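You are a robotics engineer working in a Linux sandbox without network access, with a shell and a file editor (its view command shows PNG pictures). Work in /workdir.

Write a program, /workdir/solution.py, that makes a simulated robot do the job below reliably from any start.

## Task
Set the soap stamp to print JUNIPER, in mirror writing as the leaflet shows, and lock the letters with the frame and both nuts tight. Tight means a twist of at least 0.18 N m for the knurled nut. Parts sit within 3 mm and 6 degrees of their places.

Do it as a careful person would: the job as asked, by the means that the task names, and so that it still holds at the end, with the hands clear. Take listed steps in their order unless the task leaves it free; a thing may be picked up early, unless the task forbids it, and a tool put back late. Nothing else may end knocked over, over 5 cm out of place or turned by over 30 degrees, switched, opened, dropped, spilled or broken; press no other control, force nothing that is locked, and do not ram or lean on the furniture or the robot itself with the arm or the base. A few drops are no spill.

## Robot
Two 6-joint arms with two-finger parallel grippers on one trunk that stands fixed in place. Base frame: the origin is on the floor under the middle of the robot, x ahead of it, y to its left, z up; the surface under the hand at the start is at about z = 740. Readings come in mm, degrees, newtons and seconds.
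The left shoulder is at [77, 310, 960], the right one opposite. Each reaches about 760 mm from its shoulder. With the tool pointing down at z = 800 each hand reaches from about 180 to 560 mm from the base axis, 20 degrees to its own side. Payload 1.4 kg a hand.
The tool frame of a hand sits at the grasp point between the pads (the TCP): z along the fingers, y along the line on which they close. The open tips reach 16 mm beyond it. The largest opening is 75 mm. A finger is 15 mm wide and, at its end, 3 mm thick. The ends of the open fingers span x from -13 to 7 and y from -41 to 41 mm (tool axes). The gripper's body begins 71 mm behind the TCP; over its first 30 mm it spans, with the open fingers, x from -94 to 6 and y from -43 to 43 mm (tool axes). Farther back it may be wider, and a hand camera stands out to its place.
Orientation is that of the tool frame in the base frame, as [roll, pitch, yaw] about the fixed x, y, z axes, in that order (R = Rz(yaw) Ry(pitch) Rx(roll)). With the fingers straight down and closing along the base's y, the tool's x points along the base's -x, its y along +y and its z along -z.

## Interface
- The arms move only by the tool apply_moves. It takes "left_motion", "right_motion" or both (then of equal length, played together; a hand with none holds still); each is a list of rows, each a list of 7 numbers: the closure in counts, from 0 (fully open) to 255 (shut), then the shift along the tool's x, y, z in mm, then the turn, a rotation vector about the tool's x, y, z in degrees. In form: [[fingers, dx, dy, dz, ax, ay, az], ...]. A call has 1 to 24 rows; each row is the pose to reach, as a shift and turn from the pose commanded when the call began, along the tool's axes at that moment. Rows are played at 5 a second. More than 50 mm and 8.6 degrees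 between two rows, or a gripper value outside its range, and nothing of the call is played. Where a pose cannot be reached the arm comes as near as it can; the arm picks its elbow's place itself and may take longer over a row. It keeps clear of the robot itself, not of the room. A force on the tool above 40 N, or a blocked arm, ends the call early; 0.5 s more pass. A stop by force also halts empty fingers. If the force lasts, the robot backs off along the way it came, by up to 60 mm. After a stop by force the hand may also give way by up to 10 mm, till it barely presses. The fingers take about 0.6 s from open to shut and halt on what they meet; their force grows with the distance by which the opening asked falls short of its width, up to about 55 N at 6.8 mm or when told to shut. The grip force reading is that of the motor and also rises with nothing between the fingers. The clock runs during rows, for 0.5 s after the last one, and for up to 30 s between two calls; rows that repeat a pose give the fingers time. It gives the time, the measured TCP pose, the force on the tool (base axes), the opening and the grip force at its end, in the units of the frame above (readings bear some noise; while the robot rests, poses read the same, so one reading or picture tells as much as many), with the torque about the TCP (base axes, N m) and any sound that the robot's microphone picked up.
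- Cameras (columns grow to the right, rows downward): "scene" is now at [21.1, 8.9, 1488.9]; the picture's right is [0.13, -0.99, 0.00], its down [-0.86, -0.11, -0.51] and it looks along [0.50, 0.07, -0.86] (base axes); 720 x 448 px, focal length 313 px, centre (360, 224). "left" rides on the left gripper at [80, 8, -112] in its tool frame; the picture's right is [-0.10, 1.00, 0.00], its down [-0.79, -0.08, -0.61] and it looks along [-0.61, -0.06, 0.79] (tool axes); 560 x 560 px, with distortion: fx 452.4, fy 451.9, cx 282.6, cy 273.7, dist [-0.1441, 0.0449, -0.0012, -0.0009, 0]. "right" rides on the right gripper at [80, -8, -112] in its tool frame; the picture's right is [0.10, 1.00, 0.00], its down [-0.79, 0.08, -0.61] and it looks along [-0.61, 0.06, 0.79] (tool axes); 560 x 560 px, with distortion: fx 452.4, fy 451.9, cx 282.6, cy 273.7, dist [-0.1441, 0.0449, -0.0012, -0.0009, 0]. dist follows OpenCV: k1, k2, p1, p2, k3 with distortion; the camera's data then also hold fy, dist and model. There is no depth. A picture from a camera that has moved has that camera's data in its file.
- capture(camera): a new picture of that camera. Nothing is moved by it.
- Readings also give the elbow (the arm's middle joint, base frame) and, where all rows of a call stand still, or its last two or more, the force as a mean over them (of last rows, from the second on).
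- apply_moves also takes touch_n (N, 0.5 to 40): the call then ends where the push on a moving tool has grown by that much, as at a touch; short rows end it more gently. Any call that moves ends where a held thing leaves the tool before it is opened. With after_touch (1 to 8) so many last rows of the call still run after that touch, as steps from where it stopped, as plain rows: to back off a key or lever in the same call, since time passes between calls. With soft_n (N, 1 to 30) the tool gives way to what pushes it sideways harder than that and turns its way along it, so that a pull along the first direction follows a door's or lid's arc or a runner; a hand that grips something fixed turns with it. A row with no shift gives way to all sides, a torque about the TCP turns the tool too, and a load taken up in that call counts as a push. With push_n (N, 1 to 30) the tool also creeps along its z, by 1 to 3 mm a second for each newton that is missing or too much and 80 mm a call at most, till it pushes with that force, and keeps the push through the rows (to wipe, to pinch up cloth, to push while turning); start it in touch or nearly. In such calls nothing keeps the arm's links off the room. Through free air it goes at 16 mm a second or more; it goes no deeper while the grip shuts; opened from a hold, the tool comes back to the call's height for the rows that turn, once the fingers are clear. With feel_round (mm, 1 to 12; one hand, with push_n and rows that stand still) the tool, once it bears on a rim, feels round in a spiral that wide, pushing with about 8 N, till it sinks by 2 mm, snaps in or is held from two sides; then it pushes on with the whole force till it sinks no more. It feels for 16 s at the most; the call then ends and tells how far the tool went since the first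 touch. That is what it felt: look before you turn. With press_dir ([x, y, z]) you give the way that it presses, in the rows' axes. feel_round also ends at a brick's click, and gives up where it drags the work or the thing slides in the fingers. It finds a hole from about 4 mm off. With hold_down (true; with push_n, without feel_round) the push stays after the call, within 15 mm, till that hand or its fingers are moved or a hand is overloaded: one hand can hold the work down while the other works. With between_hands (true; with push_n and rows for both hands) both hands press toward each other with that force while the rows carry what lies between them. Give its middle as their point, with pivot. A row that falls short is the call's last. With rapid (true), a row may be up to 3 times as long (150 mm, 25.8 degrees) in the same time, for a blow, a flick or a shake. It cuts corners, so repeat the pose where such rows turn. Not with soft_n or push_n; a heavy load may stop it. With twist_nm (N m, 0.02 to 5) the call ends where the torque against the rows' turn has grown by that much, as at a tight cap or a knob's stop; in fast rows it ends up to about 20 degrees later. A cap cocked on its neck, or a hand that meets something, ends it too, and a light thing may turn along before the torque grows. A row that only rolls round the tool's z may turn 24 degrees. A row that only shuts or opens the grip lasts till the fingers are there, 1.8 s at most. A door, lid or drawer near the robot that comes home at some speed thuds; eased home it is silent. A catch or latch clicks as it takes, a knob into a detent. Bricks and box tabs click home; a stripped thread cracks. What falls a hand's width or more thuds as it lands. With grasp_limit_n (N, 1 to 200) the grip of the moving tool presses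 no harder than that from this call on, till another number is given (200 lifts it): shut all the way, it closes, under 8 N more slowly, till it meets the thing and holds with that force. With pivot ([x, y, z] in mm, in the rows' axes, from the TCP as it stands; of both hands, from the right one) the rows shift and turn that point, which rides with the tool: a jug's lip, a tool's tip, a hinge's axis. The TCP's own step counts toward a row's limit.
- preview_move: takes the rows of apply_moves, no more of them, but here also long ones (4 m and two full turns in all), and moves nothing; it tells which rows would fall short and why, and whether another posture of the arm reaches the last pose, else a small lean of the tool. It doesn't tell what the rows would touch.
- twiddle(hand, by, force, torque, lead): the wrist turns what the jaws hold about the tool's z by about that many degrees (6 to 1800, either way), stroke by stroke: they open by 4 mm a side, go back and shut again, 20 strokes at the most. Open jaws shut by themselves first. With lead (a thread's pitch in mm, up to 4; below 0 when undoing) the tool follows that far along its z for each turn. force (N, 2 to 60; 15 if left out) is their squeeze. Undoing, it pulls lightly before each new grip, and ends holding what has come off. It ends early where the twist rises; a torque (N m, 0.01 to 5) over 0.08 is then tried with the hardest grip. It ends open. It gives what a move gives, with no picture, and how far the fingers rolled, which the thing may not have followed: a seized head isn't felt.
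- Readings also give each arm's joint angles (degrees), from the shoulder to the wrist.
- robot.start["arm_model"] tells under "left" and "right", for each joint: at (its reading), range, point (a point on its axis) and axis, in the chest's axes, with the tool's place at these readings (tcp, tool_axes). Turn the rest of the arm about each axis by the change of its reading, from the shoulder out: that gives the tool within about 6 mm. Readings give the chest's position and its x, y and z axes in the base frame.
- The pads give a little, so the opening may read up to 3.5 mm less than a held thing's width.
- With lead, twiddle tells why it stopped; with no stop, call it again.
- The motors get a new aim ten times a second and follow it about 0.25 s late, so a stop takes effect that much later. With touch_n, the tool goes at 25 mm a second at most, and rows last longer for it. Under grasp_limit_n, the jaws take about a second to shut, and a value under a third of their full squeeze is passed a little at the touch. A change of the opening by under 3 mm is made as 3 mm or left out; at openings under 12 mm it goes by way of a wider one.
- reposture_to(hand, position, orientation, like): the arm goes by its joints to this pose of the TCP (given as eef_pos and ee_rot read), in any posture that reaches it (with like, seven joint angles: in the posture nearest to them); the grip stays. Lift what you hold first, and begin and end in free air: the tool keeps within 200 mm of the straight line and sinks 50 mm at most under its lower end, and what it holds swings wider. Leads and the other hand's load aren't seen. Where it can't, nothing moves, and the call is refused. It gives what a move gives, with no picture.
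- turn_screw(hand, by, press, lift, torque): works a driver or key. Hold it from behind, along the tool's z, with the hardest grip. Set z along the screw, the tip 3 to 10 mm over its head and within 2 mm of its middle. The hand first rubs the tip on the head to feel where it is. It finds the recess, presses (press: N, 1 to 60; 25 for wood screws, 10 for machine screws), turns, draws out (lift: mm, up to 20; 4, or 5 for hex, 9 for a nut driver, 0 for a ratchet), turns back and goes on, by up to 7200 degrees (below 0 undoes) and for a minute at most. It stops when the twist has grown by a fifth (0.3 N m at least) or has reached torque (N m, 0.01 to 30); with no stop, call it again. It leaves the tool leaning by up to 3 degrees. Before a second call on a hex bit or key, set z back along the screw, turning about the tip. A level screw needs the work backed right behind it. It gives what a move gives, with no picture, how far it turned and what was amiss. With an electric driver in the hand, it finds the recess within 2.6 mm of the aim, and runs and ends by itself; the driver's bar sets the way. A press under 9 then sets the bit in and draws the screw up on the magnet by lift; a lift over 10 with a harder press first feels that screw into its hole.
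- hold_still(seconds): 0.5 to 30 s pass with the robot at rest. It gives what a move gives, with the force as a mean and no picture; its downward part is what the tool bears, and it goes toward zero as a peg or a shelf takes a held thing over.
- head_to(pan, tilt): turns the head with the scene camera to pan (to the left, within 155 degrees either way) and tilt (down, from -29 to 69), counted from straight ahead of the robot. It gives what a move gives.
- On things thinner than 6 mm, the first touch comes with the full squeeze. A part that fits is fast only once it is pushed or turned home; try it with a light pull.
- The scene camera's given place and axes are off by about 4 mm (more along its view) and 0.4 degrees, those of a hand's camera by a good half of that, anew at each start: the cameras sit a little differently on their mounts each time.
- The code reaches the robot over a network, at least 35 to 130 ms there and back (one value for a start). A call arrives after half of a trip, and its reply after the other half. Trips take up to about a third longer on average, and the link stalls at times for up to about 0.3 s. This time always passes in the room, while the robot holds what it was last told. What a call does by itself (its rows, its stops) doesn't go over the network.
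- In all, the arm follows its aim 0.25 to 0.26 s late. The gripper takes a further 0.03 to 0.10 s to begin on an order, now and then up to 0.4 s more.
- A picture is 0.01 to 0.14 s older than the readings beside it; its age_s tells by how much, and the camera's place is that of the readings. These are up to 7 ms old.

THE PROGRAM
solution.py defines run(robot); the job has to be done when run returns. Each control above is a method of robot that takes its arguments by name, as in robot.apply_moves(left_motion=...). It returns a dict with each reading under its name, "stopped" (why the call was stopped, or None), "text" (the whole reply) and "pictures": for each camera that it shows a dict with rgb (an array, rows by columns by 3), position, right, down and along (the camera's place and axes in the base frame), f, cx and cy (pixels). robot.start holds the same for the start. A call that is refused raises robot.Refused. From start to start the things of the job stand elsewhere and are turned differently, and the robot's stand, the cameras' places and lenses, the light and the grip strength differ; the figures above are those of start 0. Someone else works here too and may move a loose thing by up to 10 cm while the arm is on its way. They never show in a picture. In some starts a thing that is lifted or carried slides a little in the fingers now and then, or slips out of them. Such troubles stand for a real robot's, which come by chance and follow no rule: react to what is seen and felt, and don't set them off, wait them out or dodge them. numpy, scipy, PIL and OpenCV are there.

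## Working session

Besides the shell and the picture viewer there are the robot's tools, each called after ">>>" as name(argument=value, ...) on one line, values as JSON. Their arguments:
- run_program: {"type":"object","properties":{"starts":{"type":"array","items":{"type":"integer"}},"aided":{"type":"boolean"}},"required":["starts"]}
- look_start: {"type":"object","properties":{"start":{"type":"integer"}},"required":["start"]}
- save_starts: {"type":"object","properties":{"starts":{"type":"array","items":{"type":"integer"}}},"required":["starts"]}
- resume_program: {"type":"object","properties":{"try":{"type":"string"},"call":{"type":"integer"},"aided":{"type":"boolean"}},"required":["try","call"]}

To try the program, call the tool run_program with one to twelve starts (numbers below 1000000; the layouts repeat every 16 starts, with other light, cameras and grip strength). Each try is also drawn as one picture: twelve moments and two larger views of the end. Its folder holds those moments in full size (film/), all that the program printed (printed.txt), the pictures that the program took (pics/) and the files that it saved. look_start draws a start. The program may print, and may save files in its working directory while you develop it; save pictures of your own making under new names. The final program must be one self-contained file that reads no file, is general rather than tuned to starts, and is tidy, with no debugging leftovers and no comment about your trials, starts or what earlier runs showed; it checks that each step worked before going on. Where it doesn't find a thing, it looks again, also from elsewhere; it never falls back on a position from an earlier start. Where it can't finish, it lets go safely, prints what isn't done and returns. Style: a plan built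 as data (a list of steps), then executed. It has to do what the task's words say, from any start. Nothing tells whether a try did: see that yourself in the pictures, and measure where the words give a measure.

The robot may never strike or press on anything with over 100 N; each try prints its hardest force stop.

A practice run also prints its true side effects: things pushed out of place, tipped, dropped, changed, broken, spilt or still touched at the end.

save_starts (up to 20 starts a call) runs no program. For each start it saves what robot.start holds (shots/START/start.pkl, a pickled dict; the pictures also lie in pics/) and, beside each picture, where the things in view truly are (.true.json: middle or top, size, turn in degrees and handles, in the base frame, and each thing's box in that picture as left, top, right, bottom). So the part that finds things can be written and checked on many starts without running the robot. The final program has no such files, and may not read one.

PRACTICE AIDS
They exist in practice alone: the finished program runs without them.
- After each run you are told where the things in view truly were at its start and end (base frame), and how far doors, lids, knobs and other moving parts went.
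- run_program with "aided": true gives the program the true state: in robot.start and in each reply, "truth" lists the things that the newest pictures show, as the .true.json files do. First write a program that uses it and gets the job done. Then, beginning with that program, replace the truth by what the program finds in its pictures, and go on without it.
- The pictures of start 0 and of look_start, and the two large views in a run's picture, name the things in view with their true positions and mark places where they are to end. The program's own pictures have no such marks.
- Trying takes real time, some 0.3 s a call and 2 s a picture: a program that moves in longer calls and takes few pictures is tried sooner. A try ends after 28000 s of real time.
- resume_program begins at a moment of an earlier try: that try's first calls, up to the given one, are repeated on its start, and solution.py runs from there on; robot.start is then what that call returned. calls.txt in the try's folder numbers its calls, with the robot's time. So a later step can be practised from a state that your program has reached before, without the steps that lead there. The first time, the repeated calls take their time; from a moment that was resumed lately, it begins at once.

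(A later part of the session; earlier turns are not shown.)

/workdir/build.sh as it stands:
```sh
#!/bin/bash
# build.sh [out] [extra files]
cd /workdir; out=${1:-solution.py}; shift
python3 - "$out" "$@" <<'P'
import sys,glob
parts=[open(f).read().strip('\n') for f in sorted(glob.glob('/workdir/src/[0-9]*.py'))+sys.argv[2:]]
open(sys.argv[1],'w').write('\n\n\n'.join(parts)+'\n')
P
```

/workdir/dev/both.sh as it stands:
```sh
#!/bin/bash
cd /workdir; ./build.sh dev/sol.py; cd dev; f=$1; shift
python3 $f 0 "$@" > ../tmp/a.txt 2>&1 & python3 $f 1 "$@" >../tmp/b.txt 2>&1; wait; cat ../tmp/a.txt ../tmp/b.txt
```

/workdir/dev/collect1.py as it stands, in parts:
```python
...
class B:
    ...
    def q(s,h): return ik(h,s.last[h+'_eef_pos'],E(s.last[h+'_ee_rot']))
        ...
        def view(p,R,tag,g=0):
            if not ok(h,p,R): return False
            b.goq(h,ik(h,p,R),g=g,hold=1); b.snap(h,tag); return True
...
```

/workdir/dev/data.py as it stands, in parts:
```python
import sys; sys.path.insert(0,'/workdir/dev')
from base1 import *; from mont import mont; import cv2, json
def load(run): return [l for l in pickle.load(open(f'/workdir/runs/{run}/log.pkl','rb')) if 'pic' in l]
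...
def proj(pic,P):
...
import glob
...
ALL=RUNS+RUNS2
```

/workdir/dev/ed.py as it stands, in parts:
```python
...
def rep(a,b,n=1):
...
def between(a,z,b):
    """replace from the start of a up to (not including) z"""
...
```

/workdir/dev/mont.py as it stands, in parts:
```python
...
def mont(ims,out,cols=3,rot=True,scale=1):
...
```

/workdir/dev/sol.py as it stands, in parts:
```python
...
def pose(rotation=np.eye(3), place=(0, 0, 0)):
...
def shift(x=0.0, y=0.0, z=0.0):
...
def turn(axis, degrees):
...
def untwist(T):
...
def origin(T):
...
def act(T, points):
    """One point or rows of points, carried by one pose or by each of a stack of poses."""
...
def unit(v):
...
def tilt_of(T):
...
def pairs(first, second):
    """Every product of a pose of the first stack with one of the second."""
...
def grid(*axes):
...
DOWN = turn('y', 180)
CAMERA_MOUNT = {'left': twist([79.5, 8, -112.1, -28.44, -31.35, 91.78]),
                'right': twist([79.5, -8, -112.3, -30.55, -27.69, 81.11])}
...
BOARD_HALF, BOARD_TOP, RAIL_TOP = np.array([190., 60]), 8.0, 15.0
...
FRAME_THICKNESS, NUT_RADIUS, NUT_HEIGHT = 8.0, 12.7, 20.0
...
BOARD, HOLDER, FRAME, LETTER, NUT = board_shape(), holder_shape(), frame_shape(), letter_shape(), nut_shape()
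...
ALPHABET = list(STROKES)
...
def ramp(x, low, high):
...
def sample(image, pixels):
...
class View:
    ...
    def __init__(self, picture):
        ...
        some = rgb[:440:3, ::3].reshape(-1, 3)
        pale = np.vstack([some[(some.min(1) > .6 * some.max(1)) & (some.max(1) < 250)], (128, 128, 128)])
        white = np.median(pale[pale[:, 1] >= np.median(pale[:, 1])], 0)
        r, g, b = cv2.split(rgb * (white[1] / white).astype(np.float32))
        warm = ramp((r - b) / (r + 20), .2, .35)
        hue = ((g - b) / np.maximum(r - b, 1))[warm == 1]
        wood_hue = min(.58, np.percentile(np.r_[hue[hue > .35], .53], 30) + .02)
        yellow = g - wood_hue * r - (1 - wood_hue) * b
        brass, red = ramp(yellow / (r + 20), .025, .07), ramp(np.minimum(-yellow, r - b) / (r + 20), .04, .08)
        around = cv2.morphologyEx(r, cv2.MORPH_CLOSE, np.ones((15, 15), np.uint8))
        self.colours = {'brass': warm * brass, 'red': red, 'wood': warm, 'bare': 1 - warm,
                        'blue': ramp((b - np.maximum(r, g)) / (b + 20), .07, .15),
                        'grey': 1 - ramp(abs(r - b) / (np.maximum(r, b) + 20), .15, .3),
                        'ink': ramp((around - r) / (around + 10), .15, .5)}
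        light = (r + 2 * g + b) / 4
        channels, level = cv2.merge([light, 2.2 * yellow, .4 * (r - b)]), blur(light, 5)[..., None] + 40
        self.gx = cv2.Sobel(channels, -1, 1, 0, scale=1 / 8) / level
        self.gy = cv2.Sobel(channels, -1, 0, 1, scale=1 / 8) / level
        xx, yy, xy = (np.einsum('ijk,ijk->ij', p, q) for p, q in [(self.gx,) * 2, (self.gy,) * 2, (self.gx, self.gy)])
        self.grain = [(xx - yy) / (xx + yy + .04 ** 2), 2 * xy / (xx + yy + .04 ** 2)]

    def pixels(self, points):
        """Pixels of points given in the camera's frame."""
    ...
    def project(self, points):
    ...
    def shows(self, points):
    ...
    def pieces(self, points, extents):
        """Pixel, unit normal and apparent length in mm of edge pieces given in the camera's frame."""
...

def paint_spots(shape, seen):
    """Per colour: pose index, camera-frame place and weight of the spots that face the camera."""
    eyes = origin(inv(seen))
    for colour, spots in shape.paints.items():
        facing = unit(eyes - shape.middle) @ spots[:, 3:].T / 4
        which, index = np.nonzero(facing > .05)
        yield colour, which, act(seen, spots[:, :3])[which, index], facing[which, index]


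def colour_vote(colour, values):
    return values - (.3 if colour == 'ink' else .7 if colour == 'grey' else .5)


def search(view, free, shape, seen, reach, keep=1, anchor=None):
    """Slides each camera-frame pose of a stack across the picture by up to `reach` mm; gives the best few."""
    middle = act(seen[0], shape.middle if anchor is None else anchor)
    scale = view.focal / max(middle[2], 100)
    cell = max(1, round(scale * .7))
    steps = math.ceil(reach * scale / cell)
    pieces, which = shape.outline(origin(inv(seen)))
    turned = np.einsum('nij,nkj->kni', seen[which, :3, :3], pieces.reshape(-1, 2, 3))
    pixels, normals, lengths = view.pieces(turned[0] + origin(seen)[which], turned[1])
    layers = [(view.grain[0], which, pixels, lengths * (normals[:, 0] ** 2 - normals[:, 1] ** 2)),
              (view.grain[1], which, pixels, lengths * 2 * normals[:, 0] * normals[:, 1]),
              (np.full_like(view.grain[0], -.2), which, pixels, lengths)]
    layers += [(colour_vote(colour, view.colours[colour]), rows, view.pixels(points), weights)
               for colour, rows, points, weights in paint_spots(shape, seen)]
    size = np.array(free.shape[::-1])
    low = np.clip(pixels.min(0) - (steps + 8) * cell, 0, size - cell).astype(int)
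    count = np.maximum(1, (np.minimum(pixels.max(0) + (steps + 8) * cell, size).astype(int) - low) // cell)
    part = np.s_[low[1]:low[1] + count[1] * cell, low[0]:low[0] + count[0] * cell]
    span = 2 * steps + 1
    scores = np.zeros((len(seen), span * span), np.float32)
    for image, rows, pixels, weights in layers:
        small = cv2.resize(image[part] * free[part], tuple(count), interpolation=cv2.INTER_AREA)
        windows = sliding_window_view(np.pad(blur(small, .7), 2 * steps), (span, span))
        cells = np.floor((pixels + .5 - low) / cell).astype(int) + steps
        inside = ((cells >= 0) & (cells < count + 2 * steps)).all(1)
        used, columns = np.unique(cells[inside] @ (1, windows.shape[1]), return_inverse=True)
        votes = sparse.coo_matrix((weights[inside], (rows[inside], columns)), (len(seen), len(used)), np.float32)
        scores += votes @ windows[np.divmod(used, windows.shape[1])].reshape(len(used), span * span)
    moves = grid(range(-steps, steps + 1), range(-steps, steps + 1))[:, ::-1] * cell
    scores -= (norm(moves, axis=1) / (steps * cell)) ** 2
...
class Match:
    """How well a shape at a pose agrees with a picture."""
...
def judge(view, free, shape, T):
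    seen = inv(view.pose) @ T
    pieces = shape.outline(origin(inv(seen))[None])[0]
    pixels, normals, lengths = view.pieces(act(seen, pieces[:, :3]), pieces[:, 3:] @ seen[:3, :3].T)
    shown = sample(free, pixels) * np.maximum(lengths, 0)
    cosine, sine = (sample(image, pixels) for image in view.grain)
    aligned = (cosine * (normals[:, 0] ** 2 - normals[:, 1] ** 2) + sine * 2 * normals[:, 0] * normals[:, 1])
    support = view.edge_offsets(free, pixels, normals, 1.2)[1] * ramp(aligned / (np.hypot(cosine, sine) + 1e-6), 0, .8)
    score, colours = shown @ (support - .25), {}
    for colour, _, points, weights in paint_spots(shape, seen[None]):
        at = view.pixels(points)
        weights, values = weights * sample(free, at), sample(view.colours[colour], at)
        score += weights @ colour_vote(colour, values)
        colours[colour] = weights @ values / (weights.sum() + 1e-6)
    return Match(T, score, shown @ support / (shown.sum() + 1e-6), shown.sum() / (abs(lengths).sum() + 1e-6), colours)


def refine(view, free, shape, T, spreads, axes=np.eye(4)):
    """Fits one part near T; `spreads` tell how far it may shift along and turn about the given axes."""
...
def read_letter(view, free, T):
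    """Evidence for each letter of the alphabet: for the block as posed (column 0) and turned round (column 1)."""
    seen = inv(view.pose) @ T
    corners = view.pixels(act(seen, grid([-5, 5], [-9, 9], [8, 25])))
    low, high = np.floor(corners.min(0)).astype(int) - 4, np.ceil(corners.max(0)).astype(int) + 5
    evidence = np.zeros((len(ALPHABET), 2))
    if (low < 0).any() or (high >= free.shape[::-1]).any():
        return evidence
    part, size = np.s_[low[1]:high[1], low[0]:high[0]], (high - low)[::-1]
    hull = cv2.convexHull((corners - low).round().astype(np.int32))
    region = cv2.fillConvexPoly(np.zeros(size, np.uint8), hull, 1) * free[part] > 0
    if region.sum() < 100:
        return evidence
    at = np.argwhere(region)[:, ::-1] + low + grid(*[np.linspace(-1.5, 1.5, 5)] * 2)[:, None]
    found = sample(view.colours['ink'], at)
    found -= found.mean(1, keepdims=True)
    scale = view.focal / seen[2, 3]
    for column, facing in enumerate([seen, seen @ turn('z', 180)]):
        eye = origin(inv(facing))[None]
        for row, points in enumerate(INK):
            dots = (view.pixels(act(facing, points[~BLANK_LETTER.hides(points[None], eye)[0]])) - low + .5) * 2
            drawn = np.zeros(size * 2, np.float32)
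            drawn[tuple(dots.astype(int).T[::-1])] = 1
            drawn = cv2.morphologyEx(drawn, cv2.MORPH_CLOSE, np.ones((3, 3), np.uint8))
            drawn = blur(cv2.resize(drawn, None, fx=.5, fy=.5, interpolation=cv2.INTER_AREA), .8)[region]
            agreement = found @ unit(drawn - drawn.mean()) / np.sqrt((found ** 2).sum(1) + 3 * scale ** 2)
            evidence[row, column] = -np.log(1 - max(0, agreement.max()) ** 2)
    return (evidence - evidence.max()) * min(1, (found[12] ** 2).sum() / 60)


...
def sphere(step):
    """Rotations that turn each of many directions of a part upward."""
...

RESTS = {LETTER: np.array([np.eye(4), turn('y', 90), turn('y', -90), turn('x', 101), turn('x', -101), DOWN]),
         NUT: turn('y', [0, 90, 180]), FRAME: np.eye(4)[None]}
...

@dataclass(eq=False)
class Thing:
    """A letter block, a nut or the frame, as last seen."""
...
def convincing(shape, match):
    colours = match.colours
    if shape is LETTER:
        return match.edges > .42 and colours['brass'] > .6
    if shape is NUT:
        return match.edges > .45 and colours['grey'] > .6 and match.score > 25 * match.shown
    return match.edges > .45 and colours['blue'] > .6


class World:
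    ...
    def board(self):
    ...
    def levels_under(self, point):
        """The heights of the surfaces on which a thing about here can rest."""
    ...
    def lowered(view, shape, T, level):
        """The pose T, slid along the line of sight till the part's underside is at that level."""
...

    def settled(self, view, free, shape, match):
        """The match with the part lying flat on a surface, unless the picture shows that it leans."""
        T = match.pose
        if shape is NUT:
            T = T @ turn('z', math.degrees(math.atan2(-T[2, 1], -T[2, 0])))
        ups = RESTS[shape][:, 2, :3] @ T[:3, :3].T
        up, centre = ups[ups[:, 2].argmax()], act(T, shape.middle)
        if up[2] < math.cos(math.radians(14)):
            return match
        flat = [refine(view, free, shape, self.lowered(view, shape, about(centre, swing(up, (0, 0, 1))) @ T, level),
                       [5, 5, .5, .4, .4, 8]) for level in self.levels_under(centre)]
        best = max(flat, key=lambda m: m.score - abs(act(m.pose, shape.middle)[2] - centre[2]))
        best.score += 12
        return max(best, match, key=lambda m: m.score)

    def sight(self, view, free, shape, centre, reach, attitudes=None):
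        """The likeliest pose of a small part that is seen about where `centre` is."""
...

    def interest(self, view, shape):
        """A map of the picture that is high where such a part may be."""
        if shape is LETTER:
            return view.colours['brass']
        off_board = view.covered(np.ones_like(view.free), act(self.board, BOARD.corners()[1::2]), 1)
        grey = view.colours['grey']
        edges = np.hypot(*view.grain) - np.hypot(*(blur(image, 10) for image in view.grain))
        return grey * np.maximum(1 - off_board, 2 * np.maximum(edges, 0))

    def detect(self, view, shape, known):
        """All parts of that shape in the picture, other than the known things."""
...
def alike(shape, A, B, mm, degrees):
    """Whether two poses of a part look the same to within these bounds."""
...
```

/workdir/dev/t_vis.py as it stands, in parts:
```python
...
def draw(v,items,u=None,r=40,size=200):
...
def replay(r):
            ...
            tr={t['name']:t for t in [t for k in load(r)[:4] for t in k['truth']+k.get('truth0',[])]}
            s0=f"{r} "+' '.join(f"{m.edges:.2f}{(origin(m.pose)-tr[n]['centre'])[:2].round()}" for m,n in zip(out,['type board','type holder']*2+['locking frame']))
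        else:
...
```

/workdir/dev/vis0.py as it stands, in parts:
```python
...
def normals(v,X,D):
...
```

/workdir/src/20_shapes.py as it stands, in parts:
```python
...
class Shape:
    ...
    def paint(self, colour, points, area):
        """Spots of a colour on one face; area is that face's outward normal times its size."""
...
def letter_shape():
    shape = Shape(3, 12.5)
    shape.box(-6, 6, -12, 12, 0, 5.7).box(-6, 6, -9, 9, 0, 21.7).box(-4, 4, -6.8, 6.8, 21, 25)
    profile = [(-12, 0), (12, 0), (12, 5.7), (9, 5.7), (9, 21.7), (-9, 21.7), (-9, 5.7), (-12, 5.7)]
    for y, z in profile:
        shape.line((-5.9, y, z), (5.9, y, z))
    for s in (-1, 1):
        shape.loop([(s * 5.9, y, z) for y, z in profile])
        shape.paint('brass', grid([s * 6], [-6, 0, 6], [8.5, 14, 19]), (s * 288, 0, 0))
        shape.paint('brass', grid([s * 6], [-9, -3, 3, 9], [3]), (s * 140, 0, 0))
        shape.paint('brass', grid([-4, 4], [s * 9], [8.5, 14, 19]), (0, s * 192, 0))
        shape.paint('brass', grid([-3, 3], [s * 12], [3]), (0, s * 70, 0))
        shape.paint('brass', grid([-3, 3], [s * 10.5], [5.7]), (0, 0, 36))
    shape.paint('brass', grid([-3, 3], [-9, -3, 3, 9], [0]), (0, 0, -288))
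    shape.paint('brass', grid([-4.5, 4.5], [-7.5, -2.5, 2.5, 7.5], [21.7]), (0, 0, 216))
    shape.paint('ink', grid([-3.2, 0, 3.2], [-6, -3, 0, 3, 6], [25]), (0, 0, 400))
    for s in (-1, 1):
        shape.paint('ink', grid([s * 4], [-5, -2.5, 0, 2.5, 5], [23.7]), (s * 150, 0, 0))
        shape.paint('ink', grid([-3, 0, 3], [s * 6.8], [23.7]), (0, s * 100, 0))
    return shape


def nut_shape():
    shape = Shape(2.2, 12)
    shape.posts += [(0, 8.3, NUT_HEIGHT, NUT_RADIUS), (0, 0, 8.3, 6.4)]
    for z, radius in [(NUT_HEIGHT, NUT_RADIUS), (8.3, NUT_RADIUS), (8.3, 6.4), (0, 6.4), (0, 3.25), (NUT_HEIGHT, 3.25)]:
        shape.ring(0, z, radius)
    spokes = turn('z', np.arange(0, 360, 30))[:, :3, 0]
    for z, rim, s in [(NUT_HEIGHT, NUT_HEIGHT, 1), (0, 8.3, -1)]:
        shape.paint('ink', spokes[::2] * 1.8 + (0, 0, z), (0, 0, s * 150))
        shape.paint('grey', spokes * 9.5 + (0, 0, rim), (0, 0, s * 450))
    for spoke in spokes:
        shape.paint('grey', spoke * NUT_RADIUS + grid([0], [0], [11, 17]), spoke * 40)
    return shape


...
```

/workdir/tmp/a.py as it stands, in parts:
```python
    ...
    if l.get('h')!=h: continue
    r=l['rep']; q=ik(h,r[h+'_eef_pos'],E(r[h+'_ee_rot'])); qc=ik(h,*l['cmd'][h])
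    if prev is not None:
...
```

```bash
cd /workdir/dev; cat > t_det.py <<'E'
from t_vis import *
res=[];bad=[]
for r in ALL[int(sys.argv[1])::2]:
    t0=time.time()
    for w,l,v,out in replay(r):
        if l['tag']!='survey': 
            continue
        tr=[t for t in l['truth'] if 'letter' in t['name'] or 'nut' in t['name']]
        b=[t for k in load(r)[:4] for t in k['truth']+k.get('truth0',[]) if t['name']=='locking frame'][0]
        b=shift(*b['centre'][:2],740)@turn('z',b['yaw'])@shift(0,-31,0); M=w.board@inv(b)
        known=list(w.things); 
        for sh,key in((LETTER,'letter'),(NUT,'nut')):
            t1=time.time(); F=w.detect(v,sh,known); dt=time.time()-t1; known+=[Thing(sh,m.pose) for m in F]; used=set()
            for t in tr:
                if key not in t['name']: continue
                c=act(M,t['centre']); vis=v.shows(c+grid([-12,12],[-12,12],[-8,8])).mean()
                d=[norm(act(m.pose,sh.middle)-c) for m in F]
                if d and min(d)<14:
                    m=F[np.argmin(d)]; used.add(np.argmin(d)); ok=abs(tilt_of(m.pose)-t['tilt'])<12; idn=None;mg=0
                    if sh is LETTER:
                        ev=read_letter(v,v.free,m.pose).max(1); idn=ALPHABET[ev.argmax()]==t['name'][7].upper(); mg=-np.sort(ev)[-2]
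                    res.append(dict(r=r,k=key,vis=vis,found=True,ok=ok,m=m,d=act(m.pose,[0,0,12.5 if sh is LETTER else 10])-c,idn=idn,mg=mg,tilt=t['tilt'],dt=dt))
                    if not ok and m.shown>.9: bad.append(cv2.putText(draw(v,[(sh,m.pose)],v.project(c)),f"{r[9:]} T{t['tilt']}/{tilt_of(m.pose):.0f} e{m.edges:.2f}",(0,12),0,.45,(255,0,0)))
                else:
                    res.append(dict(r=r,k=key,vis=vis,found=False))
                    if vis==1:
                        m=w.sight(v,v.free,sh,c,8)
                        bad.append(cv2.putText(draw(v,[(sh,m.pose)],v.project(c)),f"{r[9:]} miss e{m.edges:.2f} s{m.score:.0f} "+' '.join(f'{x:.1f}' for x in m.colours.values()),(0,12),0,.4,(0,0,255)))
            for i,m in enumerate(F):
                if i not in used:
                    res.append(dict(r=r,k=key,false=True,m=m))
                    if m.shown>.9: bad.append(cv2.putText(draw(v,[(sh,m.pose)],v.project(origin(m.pose))),f"{r[9:]} FALSE e{m.edges:.2f} s{m.score:.0f}",(0,12),0,.45,(255,0,255)))
    print(r,round(time.time()-t0),end=' ')
pickle.dump((res,bad),open(f'../tmp/det{sys.argv[1]}.pkl','wb'))
E
cat > r_det.py <<'E'
from t_vis import *
A=[pickle.load(open(f'../tmp/det{i}.pkl','rb')) for i in(0,1)]; res=A[0][0]+A[1][0]; bad=A[0][1]+A[1][1]
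for k in('letter','nut'):
    R=[x for x in res if x['k']==k and x.get('vis')==1]; F=[x for x in R if x['found']]; G=[x for x in F if x['ok']]
    print(k,len(R),len(F),len(G),'false',sum(x['k']==k and 'false' in x and x['m'].shown>.9 for x in res),'dt',np.mean([x['dt'] for x in F]))
    print(np.percentile(np.abs([x['d'] for x in G]),[50,90,99],axis=0).ravel(),np.percentile([[x['m'].edges,x['m'].score,*x['m'].colours.values()] for x in G],[1,10,50],axis=0).ravel())
    if k=='letter': print('id',np.mean([x['idn'] for x in G if x['tilt']<40]),np.percentile([x['mg'] for x in G if x['tilt']<40],[5,20,50]),np.sort([x['mg'] for x in F if not x['idn']])[-12:],[(x['idn'],round(float(x['mg']),2)) for x in G if x['tilt']>40][:20])
print(len(bad)); mont(bad[::len(bad)//41+1],'../tmp/m.png',8,False)
E
./both.sh t_det.py; python3 r_det.py
```

```text
006_start0 30 005_start3 28 006_start12 37 010_start13 17 010_start15 20 010_start25 14 010_start4 19 010_start6 19 010_start8 22 006_start1 31 006_start10 39 010_start11 19 010_start14 21 010_start2 26 010_start28 20 010_start5 25 010_start7 21 letter 389 380 372 false 3 dt 1.3725057275671708
[0.37 0.66 0.5  1.11 2.1  0.62 1.92 4.08 3.37] [  0.6  102.72   0.63   0.02   0.68 126.45   0.79   0.25   0.78 157.73   0.96   0.47]
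id 0.9879154078549849 [0.14 0.4  0.83] [0.04 0.06 0.06 0.08 0.08 0.08 0.09 0.1  0.1  0.11 0.12 0.24] [(True, 0.48), (False, 0.02), (True, 0.18), (True, 0.12), (True, 0.05), (True, 0.27), (True, 0.16), (False, 0.02), (True, 0.11), (False, 0.01), (False, 0.11), (False, 0.01), (False, 0.1), (False, 0.06), (False, 0.03), (True, 0.01), (False, 0.0), (False, 0.02), (False, 0.0), (True, 0.09)]
nut 75 74 64 false 88 dt 0.7023303154352549
[0.46 0.47 0.1  0.97 1.66 0.83 2.54 7.11 5.04] [  0.49  83.74   0.33   0.63   0.56 104.52   0.97   0.78   0.8  137.84   1.     0.91]
119
```

View /workdir/tmp/m.png

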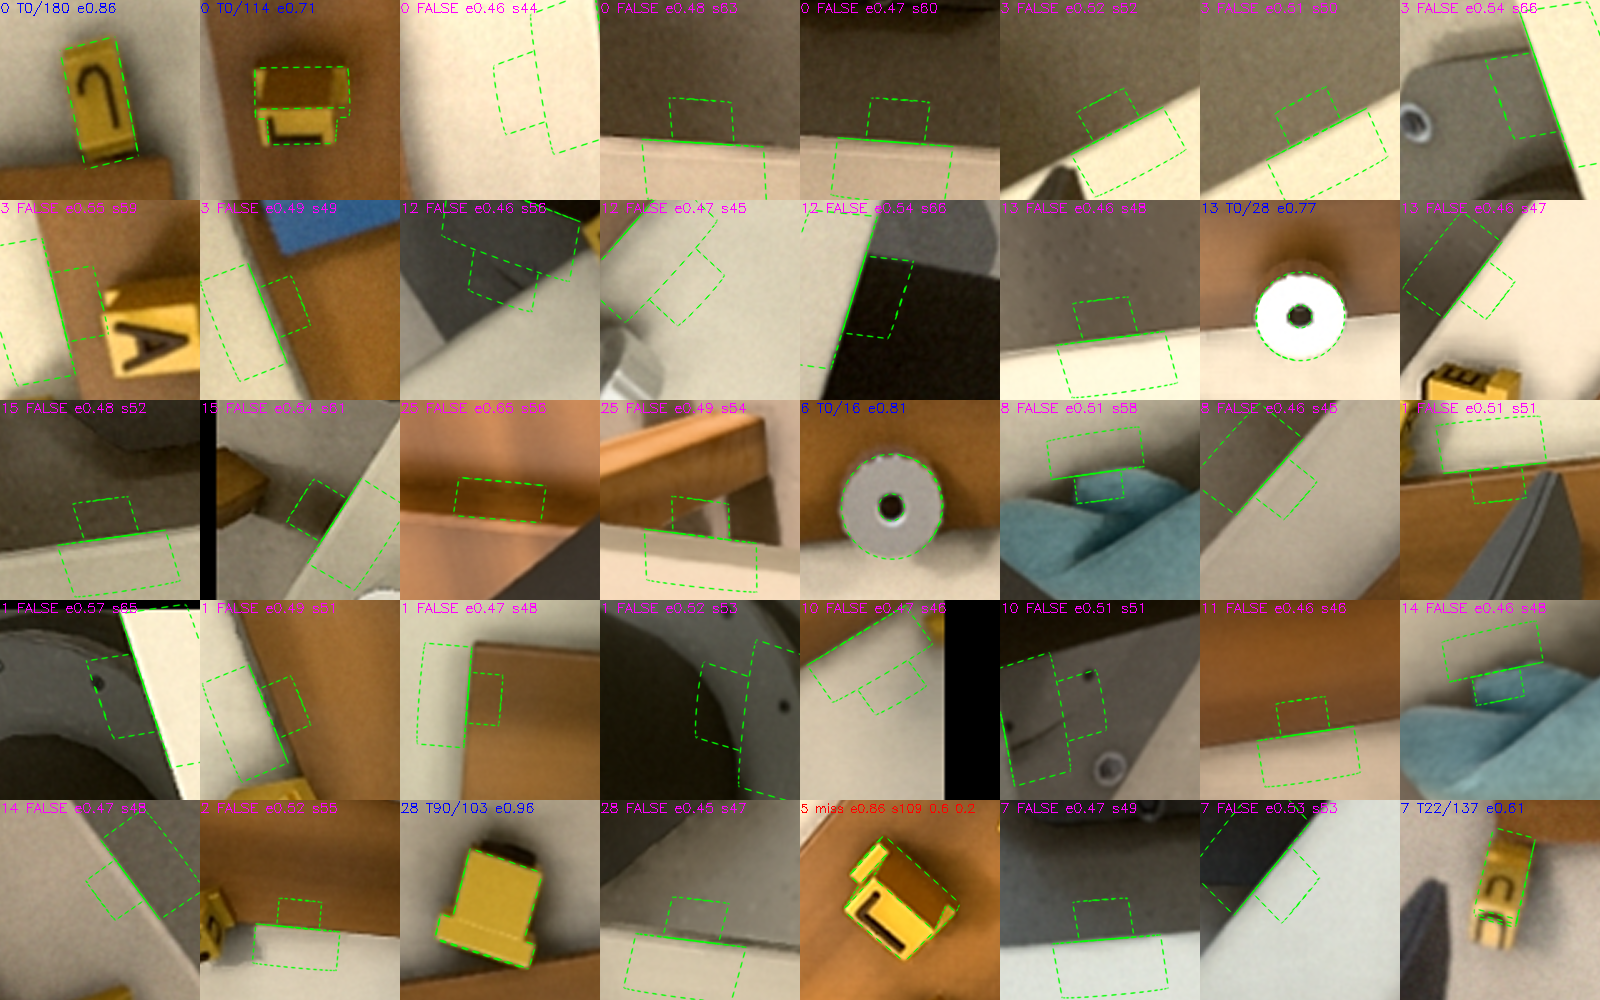

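```bash
cd /workdir/dev; python3 - <<'E'
from ed import *
rep("""    shown = sample(free, pixels) * np.maximum(lengths, 0)
""","""    apart, scale = pixels[:, None] - pixels, view.focal / max(100, seen[2, 3])
    across = (apart * normals).sum(2)
    overlap = np.exp(-(across / 1.6) ** 2 - ((apart ** 2).sum(2) - across ** 2) / (shape.spacing * scale) ** 2)
    lengths = abs(lengths)
    lengths /= np.maximum(1, (overlap * (normals @ normals.T) ** 4) @ lengths / (math.sqrt(math.pi) * shape.spacing))
    shown = sample(free, pixels) * lengths
""")
rep("shown @ (support - .25), {}","shown @ (support - .15), {}")
rep("(abs(lengths).sum() + 1e-6)","(lengths.sum() + 1e-6)")
rep("    return (evidence - evidence.max()) * min(1, (found[12] ** 2).sum() / 60)","    return evidence * min(1, (found[12] ** 2).sum() / 60)")
between("    def settled(self","    def interest(",'''    def fits(self, view, free, shape, centre, reach, attitudes, spreads):
        """Refined poses from the few most promising of these attitudes."""
        guesses, starts = shift(*centre) @ attitudes @ shift(*-shape.middle), []
        for T in view.pose @ search(view, free, shape, inv(view.pose) @ guesses, reach, 30):
            if len(starts) < 4 and not any(alike(shape, T, other, 4, 15) for other in starts):
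                starts.append(T)
        return [refine(view, free, shape, self.lowered(view, shape, T, level), spreads)
                for T in starts for level in self.levels_under(act(T, shape.middle))]

    def sight(self, view, free, shape, centre, reach):
        """The likeliest pose of a small part that is seen about where `centre` is."""
        def best(matches):
            leaders = sorted(matches, key=lambda m: -m.score)[:3]
            for match in leaders if shape is LETTER else []:
                match.score += 25 * read_letter(view, free, match.pose).max()
            return max(leaders, key=lambda m: m.score)

        flat = best(self.fits(view, free, shape, centre, reach, RESTING[shape], [5, 5, .6, .4, .4, 8]))
        from_edge = (abs(act(inv(self.board) @ flat.pose, shape.middle)[:2]) - BOARD_HALF).max()
        if flat.score < 40 or flat.edges > .7 and abs(from_edge) > 15:
            return flat
        leaning = best(self.fits(view, free, shape, centre, reach, ANY_WAY[shape], [5, 5, 3, 8, 8, 10]))
        return leaning if leaning.score > flat.score + 12 else flat

''')
between("RESTS = {","@dataclass(eq=False)",'''HEADINGS = turn('z', np.arange(0, 360, 12))
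RESTING = {LETTER: np.r_[pairs(HEADINGS[:15], [np.eye(4), DOWN]), pairs(HEADINGS, [turn('y', 90), turn('x', 101)])],
           NUT: np.r_[turn('y', [0, 180]), HEADINGS @ turn('y', 90)]}
ANY_WAY = {LETTER: pairs(HEADINGS, sphere(22.5)), NUT: inv(np.r_[sphere(15), sphere(15) @ turn('z', 180)])}


''')
rep("match.edges > .42 and colours['brass'] > .6","match.edges > .42 and colours['brass'] > .45 and match.score > 60 * match.shown")
rep("match.score > 25 * match.shown","match.score > 70 * match.shown")
E
./both.sh t_det.py; python3 r_det.py
```

```text
006_start0 35 005_start3 19 006_start12 28 010_start13 15 010_start15 18 010_start25 21 010_start4 18 010_start6 16 010_start8 16 006_start1 24 006_start10 24 010_start11 15 010_start14 19 010_start2 19 010_start28 18 010_start5 16 010_start7 22 letter 391 387 383 false 1 dt 0.9272198529206506
[0.34 0.65 0.5  1.12 1.95 0.58 1.79 3.56 1.47] [  0.57 107.04   0.58   0.01   0.67 147.26   0.78   0.25   0.77 185.5    0.96   0.47]
id 0.9821958456973294 [-1.09 -0.85 -0.64] [-0.4  -0.38 -0.29 -0.28 -0.13 -0.12 -0.08 -0.07 -0.06 -0.05 -0.04  0.  ] [(True, -0.6), (False, -1.07), (True, -0.35), (True, -0.55), (True, -0.93), (True, -0.64), (True, -0.45), (False, -1.57), (True, -0.43), (False, -1.65), (False, -0.07), (False, -0.5), (False, -0.38), (False, -1.58), (False, -1.5), (True, -0.78), (False, -0.8), (False, -1.59), (False, -0.41), (True, -0.07)]
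nut 75 73 73 false 0 dt 0.4908700707840593
[0.45 0.45 0.13 0.98 1.75 0.35 2.38 2.48 0.77] [  0.49  90.13   0.34   0.63   0.58 103.63   0.98   0.75   0.8  134.92   1.     0.92]
12
```

View /workdir/tmp/m.png

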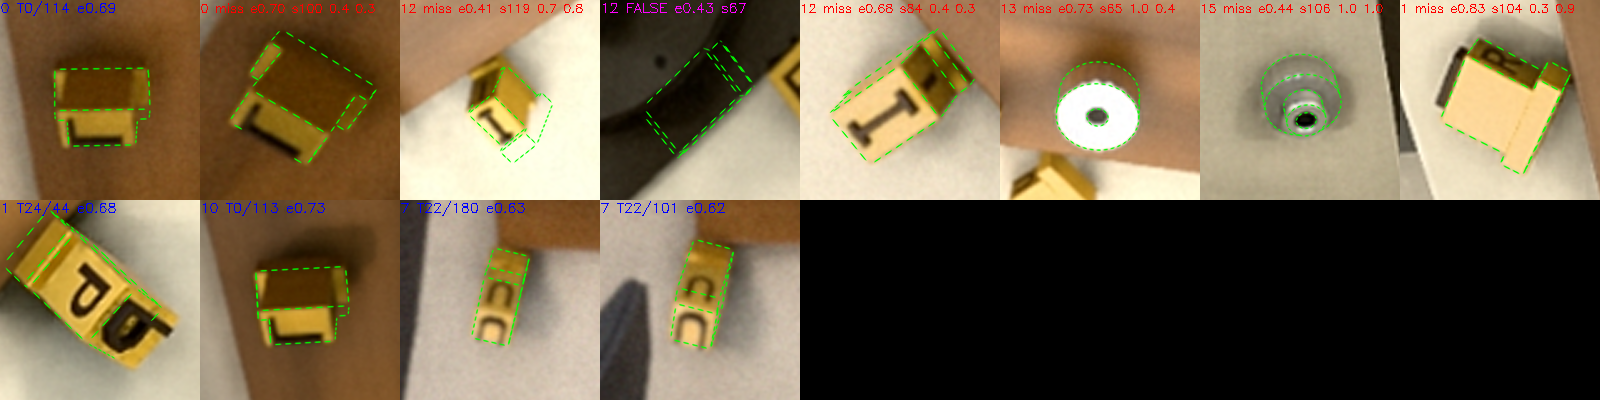

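```bash
cd /workdir/dev; python3 - <<'E'
from ed import *
rep("'brass': warm * brass,","'brass': brass * ramp((r - b) / (r + 20), .1, .22),")
rep("ramp(yellow / (r + 20), .025, .07)","ramp(yellow / (abs(r - b) + 40), .025, .075)")
rep("""        light = (r + 2 * g + b) / 4
""","""        self.colours['plain'] = 1 - self.colours['ink']
        light = (r + 2 * g + b) / 4
""")
rep("values - (.3 if colour == 'ink' else .7 if colour == 'grey' else .5)","values - {'ink': .25, 'grey': .7, 'plain': .85, 'brass': .4}.get(colour, .5)")
rep("""    shape.paint('ink', grid([-3.2""","""    shape.paint('plain', grid([-3, 0, 3], [-8, -4, 0, 4, 8], [0]), (0, 0, -400))
    shape.paint('ink', grid([-3.2""")
rep("""        shape.paint('ink', grid([s * 4]""","""        shape.paint('plain', grid([s * 6], [-6, -2, 2, 6], [4, 8, 12, 16]), (s * 400, 0, 0))
        shape.paint('ink', grid([s * 4]""")
rep("""    for spoke in spokes:
        shape.paint('grey', spoke * NUT_RADIUS + grid([0], [0], [11, 17]), spoke * 40)
""","""    for spoke in spokes:
        shape.paint('grey', spoke * NUT_RADIUS + grid([0], [0], [11, 17]), spoke * 15)
""")
rep("match.edges > .45 and colours['grey'] > .6","match.edges > .35 and colours['grey'] > .55")
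rep("pairs(HEADINGS, sphere(22.5))","pairs(HEADINGS, np.r_[sphere(22.5), pairs(turn('y', [16, 28]), HEADINGS[:15])])")
E
sed -i 's/mg=-np.sort(ev)\[-2\]/mg=ev.max()-np.sort(ev)[-2]/' t_det.py
cat > t_close.py <<'E'
from t_vis import *
res=[];bad=[];rng=np.random.default_rng(0)
for r in ALL[int(sys.argv[1])::2]:
    b=[t for k in load(r)[:4] for t in k['truth']+k.get('truth0',[]) if t['name']=='locking frame'][0]
    b=shift(*b['centre'][:2],740)@turn('z',b['yaw'])@shift(0,-31,0)
    for w,l,v,out in replay(r):
        key='letter' if 'letter' in l['tag'] else 'nut' if 'nut' in l['tag'] else None
        if not key: continue
        sh=LETTER if key=='letter' else NUT; M=w.board@inv(b)
        t=min([t for t in l['truth'] if t['name']==l['tag']],key=lambda t:norm(np.array(t['centre'])-l['rep'][l['cam']+'_eef_pos']),default=None)
        if t is None: continue
        c=act(M,t['centre']); vis=v.shows(c+grid([-10,10],[-10,10],[-8,8])).mean()
        if vis<.7: continue
        t1=time.time(); m=w.sight(v,v.free,sh,c+rng.normal(0,2,3),8); dt=time.time()-t1
        ok=abs(tilt_of(m.pose)-t['tilt'])<7 and (sh is NUT or t['tilt']>0 or abs((np.degrees(np.arctan2(m.pose[1,0],m.pose[0,0]))-t['yaw']+90)%180-90)<5); idn=None;mg=0
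        if sh is LETTER:
            ev=read_letter(v,v.free,m.pose).max(1); idn=ALPHABET[ev.argmax()]==t['name'][7].upper(); mg=ev.max()-np.sort(ev)[-2]
        d=act(m.pose,[0,0,12.5 if sh is LETTER else 10])-c; ok&=abs(d[2])<3
        res.append(dict(r=r,k=key,vis=1,found=convincing(sh,m),ok=ok,m=m,d=d,idn=idn,mg=mg,tilt=t['tilt'],dt=dt))
        if not ok or not convincing(sh,m) or (idn==False and (t['tilt']<40 or mg>.15)): bad.append(cv2.putText(draw(v,[(sh,m.pose)],v.project(c),55),f"{r[9:]} T{t['tilt']}/{tilt_of(m.pose):.0f} e{m.edges:.2f} s{m.score:.0f} z{d[2]:.0f} {str(idn)[0]}",(0,12),0,.4,(255,0,0)))
pickle.dump((res,bad),open(f'../tmp/det{sys.argv[1]}.pkl','wb'))
E
./both.sh t_close.py; python3 r_det.py
```

```text
letter 253 240 240 false 0 dt 0.19033908744653066
[0.38 0.4  0.51 1.25 1.7  0.71 3.13 2.98 1.54] [  0.59 171.18   0.56   0.91   0.08   0.7  187.76   0.74   0.99   0.37   0.8  224.48   0.93   1.     0.59]
id 0.98989898989899 [0.36 0.68 0.97] [0.02 0.02 0.03 0.03 0.03 0.04 0.05 0.06 0.07 0.08 0.1  0.11] [(True, 0.56), (True, 0.38), (True, 0.52), (True, 0.31), (False, 0.02), (True, 0.06), (True, 0.41), (True, 0.03), (True, 0.26), (False, 0.06), (True, 0.17), (True, 0.45), (True, 0.03), (True, 0.15), (True, 0.05), (False, 0.0), (False, 0.01), (False, 0.01), (False, 0.03), (True, 0.01)]
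nut 66 62 62 false 0 dt 0.07926397554336055
[0.6  0.31 0.19 1.58 1.09 0.48 3.97 1.96 1.34] [  0.44  86.82   0.47   0.81   0.56 116.07   0.98   0.9    0.79 135.47   1.     0.98]
19
```

View /workdir/tmp/m.png

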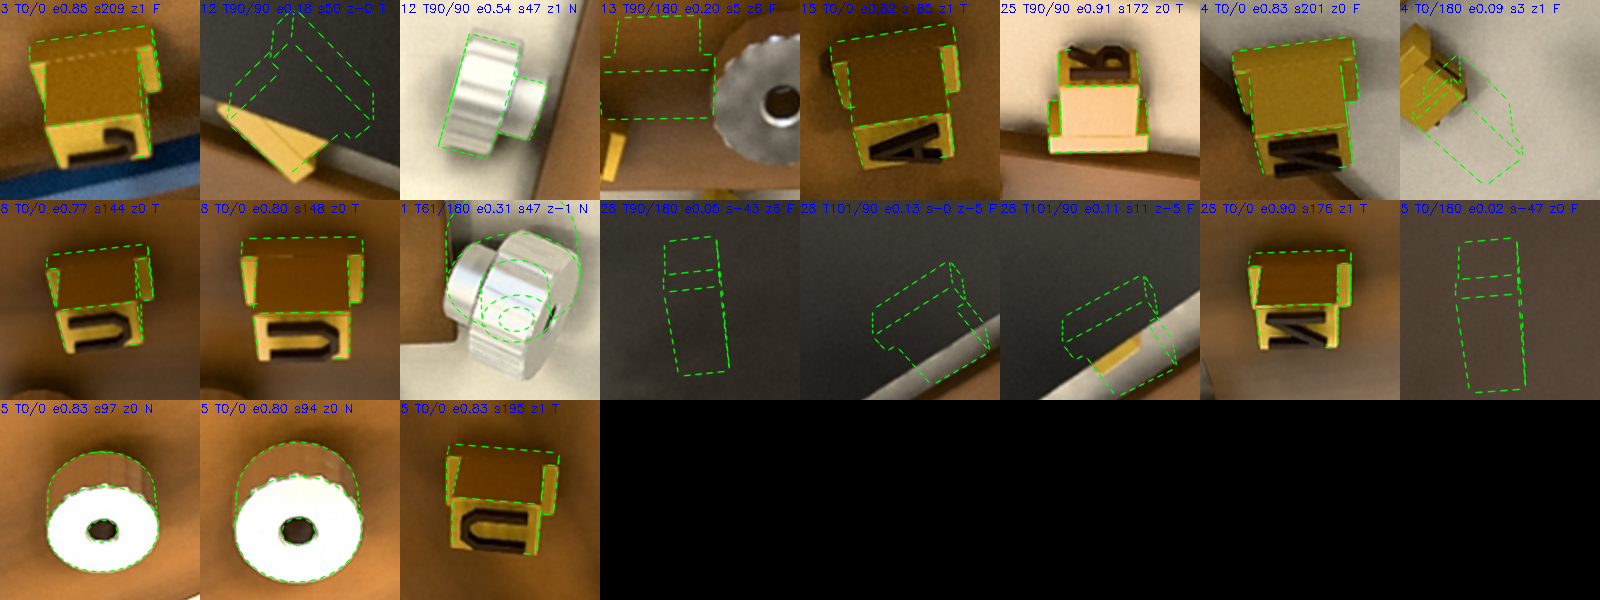

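```bash
cd /workdir/dev; python3 - <<'E'
from ed import *
between("def paint_spots(","def search(",'''def grain_votes(view, which, pixels, normals, weights):
    """Votes that count for a pose where the picture's lines run across these normals."""
    return [(view.grain[0], which, pixels, weights * (normals[:, 0] ** 2 - normals[:, 1] ** 2), 0),
            (view.grain[1], which, pixels, weights * 2 * normals[:, 0] * normals[:, 1], 0)]


def paint_votes(view, shape, seen):
    """For each paint its votes: a map, pose indices, pixels, weights, and the map's value that counts for nothing."""
    votes = {}
    for paint, spots in shape.paints.items():
        facing = unit(origin(inv(seen)) - shape.middle) @ spots[:, 3:].T / 4
        which, index = np.nonzero(facing > .05)
        points, weights = act(seen, spots[:, :3])[which, index], facing[which, index]
        if paint == 'ribs':
            votes[paint] = grain_votes(view, which, *view.pieces(points, seen[which, :3, 2])[:2], weights)
        else:
            neutral = {'ink': .25, 'grey': .7, 'plain': .85, 'brass': .4}.get(paint, .5)
            votes[paint] = [(view.colours[paint], which, view.pixels(points), weights, neutral)]
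    return votes


''')
between("    layers = [(view.grain[0], which","    size = np.array(free",'''    layers = sum(paint_votes(view, shape, seen).values(), grain_votes(view, which, pixels, normals, lengths))
    layers.append((np.zeros_like(view.grain[0]), which, pixels, lengths, .2))
''')
rep("""    for image, rows, pixels, weights in layers:
        small = cv2.resize(image[part] * free[part],""","""    for image, rows, pixels, weights, neutral in layers:
        small = cv2.resize((image[part] - neutral) * free[part],""")
between("    for colour, _, points, weights in paint_spots","    return Match(",'''    for paint, layers in paint_votes(view, shape, seen[None]).items():
        for image, _, at, weights, neutral in layers:
            weights, values = weights * sample(free, at), sample(image, at)
            score += weights @ (values - neutral)
            colours[paint] = weights @ values / (weights.sum() + 1e-6)
''')
rep("""spoke * 15)
""","""spoke * 15)
    for spoke in turn('z', np.arange(0, 360, 10))[:, :3, 0]:
        shape.paint('ribs', spoke * NUT_RADIUS + grid([0], [0], [12.5, 16]), spoke * 36)
""")
rep("match.edges > .42 and colours['brass'] > .45 and match.score > 60 * match.shown","match.edges > .42 and colours['brass'] > .2 and match.score > 90 * match.shown")
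rep("colours['grey'] > .55","colours['grey'] > .4")
E
cd ..; ./build.sh dev/sol.py; cd dev; python3 -c "
from t_vis import *
ims=[]
for r in('010_start13','010_start4'):
  S=[]
  for w,l,v,out in replay(r):
    if l['cam']=='scene': continue
    d=untwist(CAMERA_MOUNT[l['cam']]@inv(v.before)@v.pose@inv(CAMERA_MOUNT[l['cam']]))
    if l['cam']=='right':
      print(l['cam'],l['tag'][:8],v.q.round(),[(round(float(m.edges),2),round(m.score)) for m in out if m.shown>.1],d)
      im=draw(v,[(BOARD,w.board),(HOLDER,w.holder)]); S.append(im[:450])
  ims+=S[:10]
mont(ims,'../tmp/m.png',5,True,.6)
"
```

```text
right survey [38. 36. 69. 78. 87. 38.] [(0.9, 774)] [ -3.73 -20.08  10.73   4.     2.07  -2.43]
right letter u [27. 66. 37. 67. 97. 41.] [] [-0.  0.  0.  0. -0.  0.]
right letter u [  36.   64.   54.   60.  106. -102.] [] [ 0.  0.  0. -0. -0.  0.]
right letter i [25. 51. 65. 55. 95. 25.] [(0.76, 197)] [ 0.75  9.18 -3.22  0.66  0.17  0.46]
right letter i [24. 57. 56. 60. 95. 40.] [(0.76, 138)] [-1.05 -0.57 -2.14 -0.13  0.35 -0.06]
right letter e [39. 57. 56. 71. 88. 29.] [(0.92, 620)] [ 1.11 -3.25 -3.04 -0.03  1.28  0.27]
right letter e [42. 50. 76. 53. 90. 14.] [(0.78, 383)] [ 0.93 -0.09 -0.48 -0.27  0.25 -0.07]
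right knurled  [30. 55. 56. 63. 97. 51.] [(0.66, 109)] [ 1.98  0.3   0.44  0.15  0.13 -0.21]
right knurled  [ 34.  64.  43.  71.  89. -55.] [(0.82, 387)] [ 3.5   0.11  2.01 -0.2   0.02  0.03]
right survey [45. 40. 63. 80. 87. 44.] [(0.83, 971), (0.54, 135)] [-0.02  1.37 -0.24 -0.83 -0.82  3.88]
right letter u [ 37.  31. 103.  33.  93.  15.] [(0.61, 360)] [ 2.2  -2.02  0.89 -0.07 -0.17 -0.29]
right letter u [34. 38. 94. 41. 96. 43.] [(0.64, 317)] [ 0.85 -0.66 -1.07 -0.06  0.23 -0.09]
right letter i [33. 66. 35. 71. 96. 40.] [(0.82, 220)] [1.28 0.21 1.22 0.04 0.06 0.05]
right letter i [35. 49. 80. 26. 98. 17.] [(0.73, 135), (0.79, 140)] [ 0.19 -2.54  1.47  0.33 -0.01  0.19]
right knurled  [ 41.  44.  80.  48. 105.  58.] [(0.76, 243)] [ 0.85  1.07  0.13 -0.19  0.02 -0.12]
right knurled  [ 41.  60.  52.  67.  90. -34.] [(0.78, 580)] [ 0.83 -0.13  1.76  0.02 -0.06 -0.09]
```

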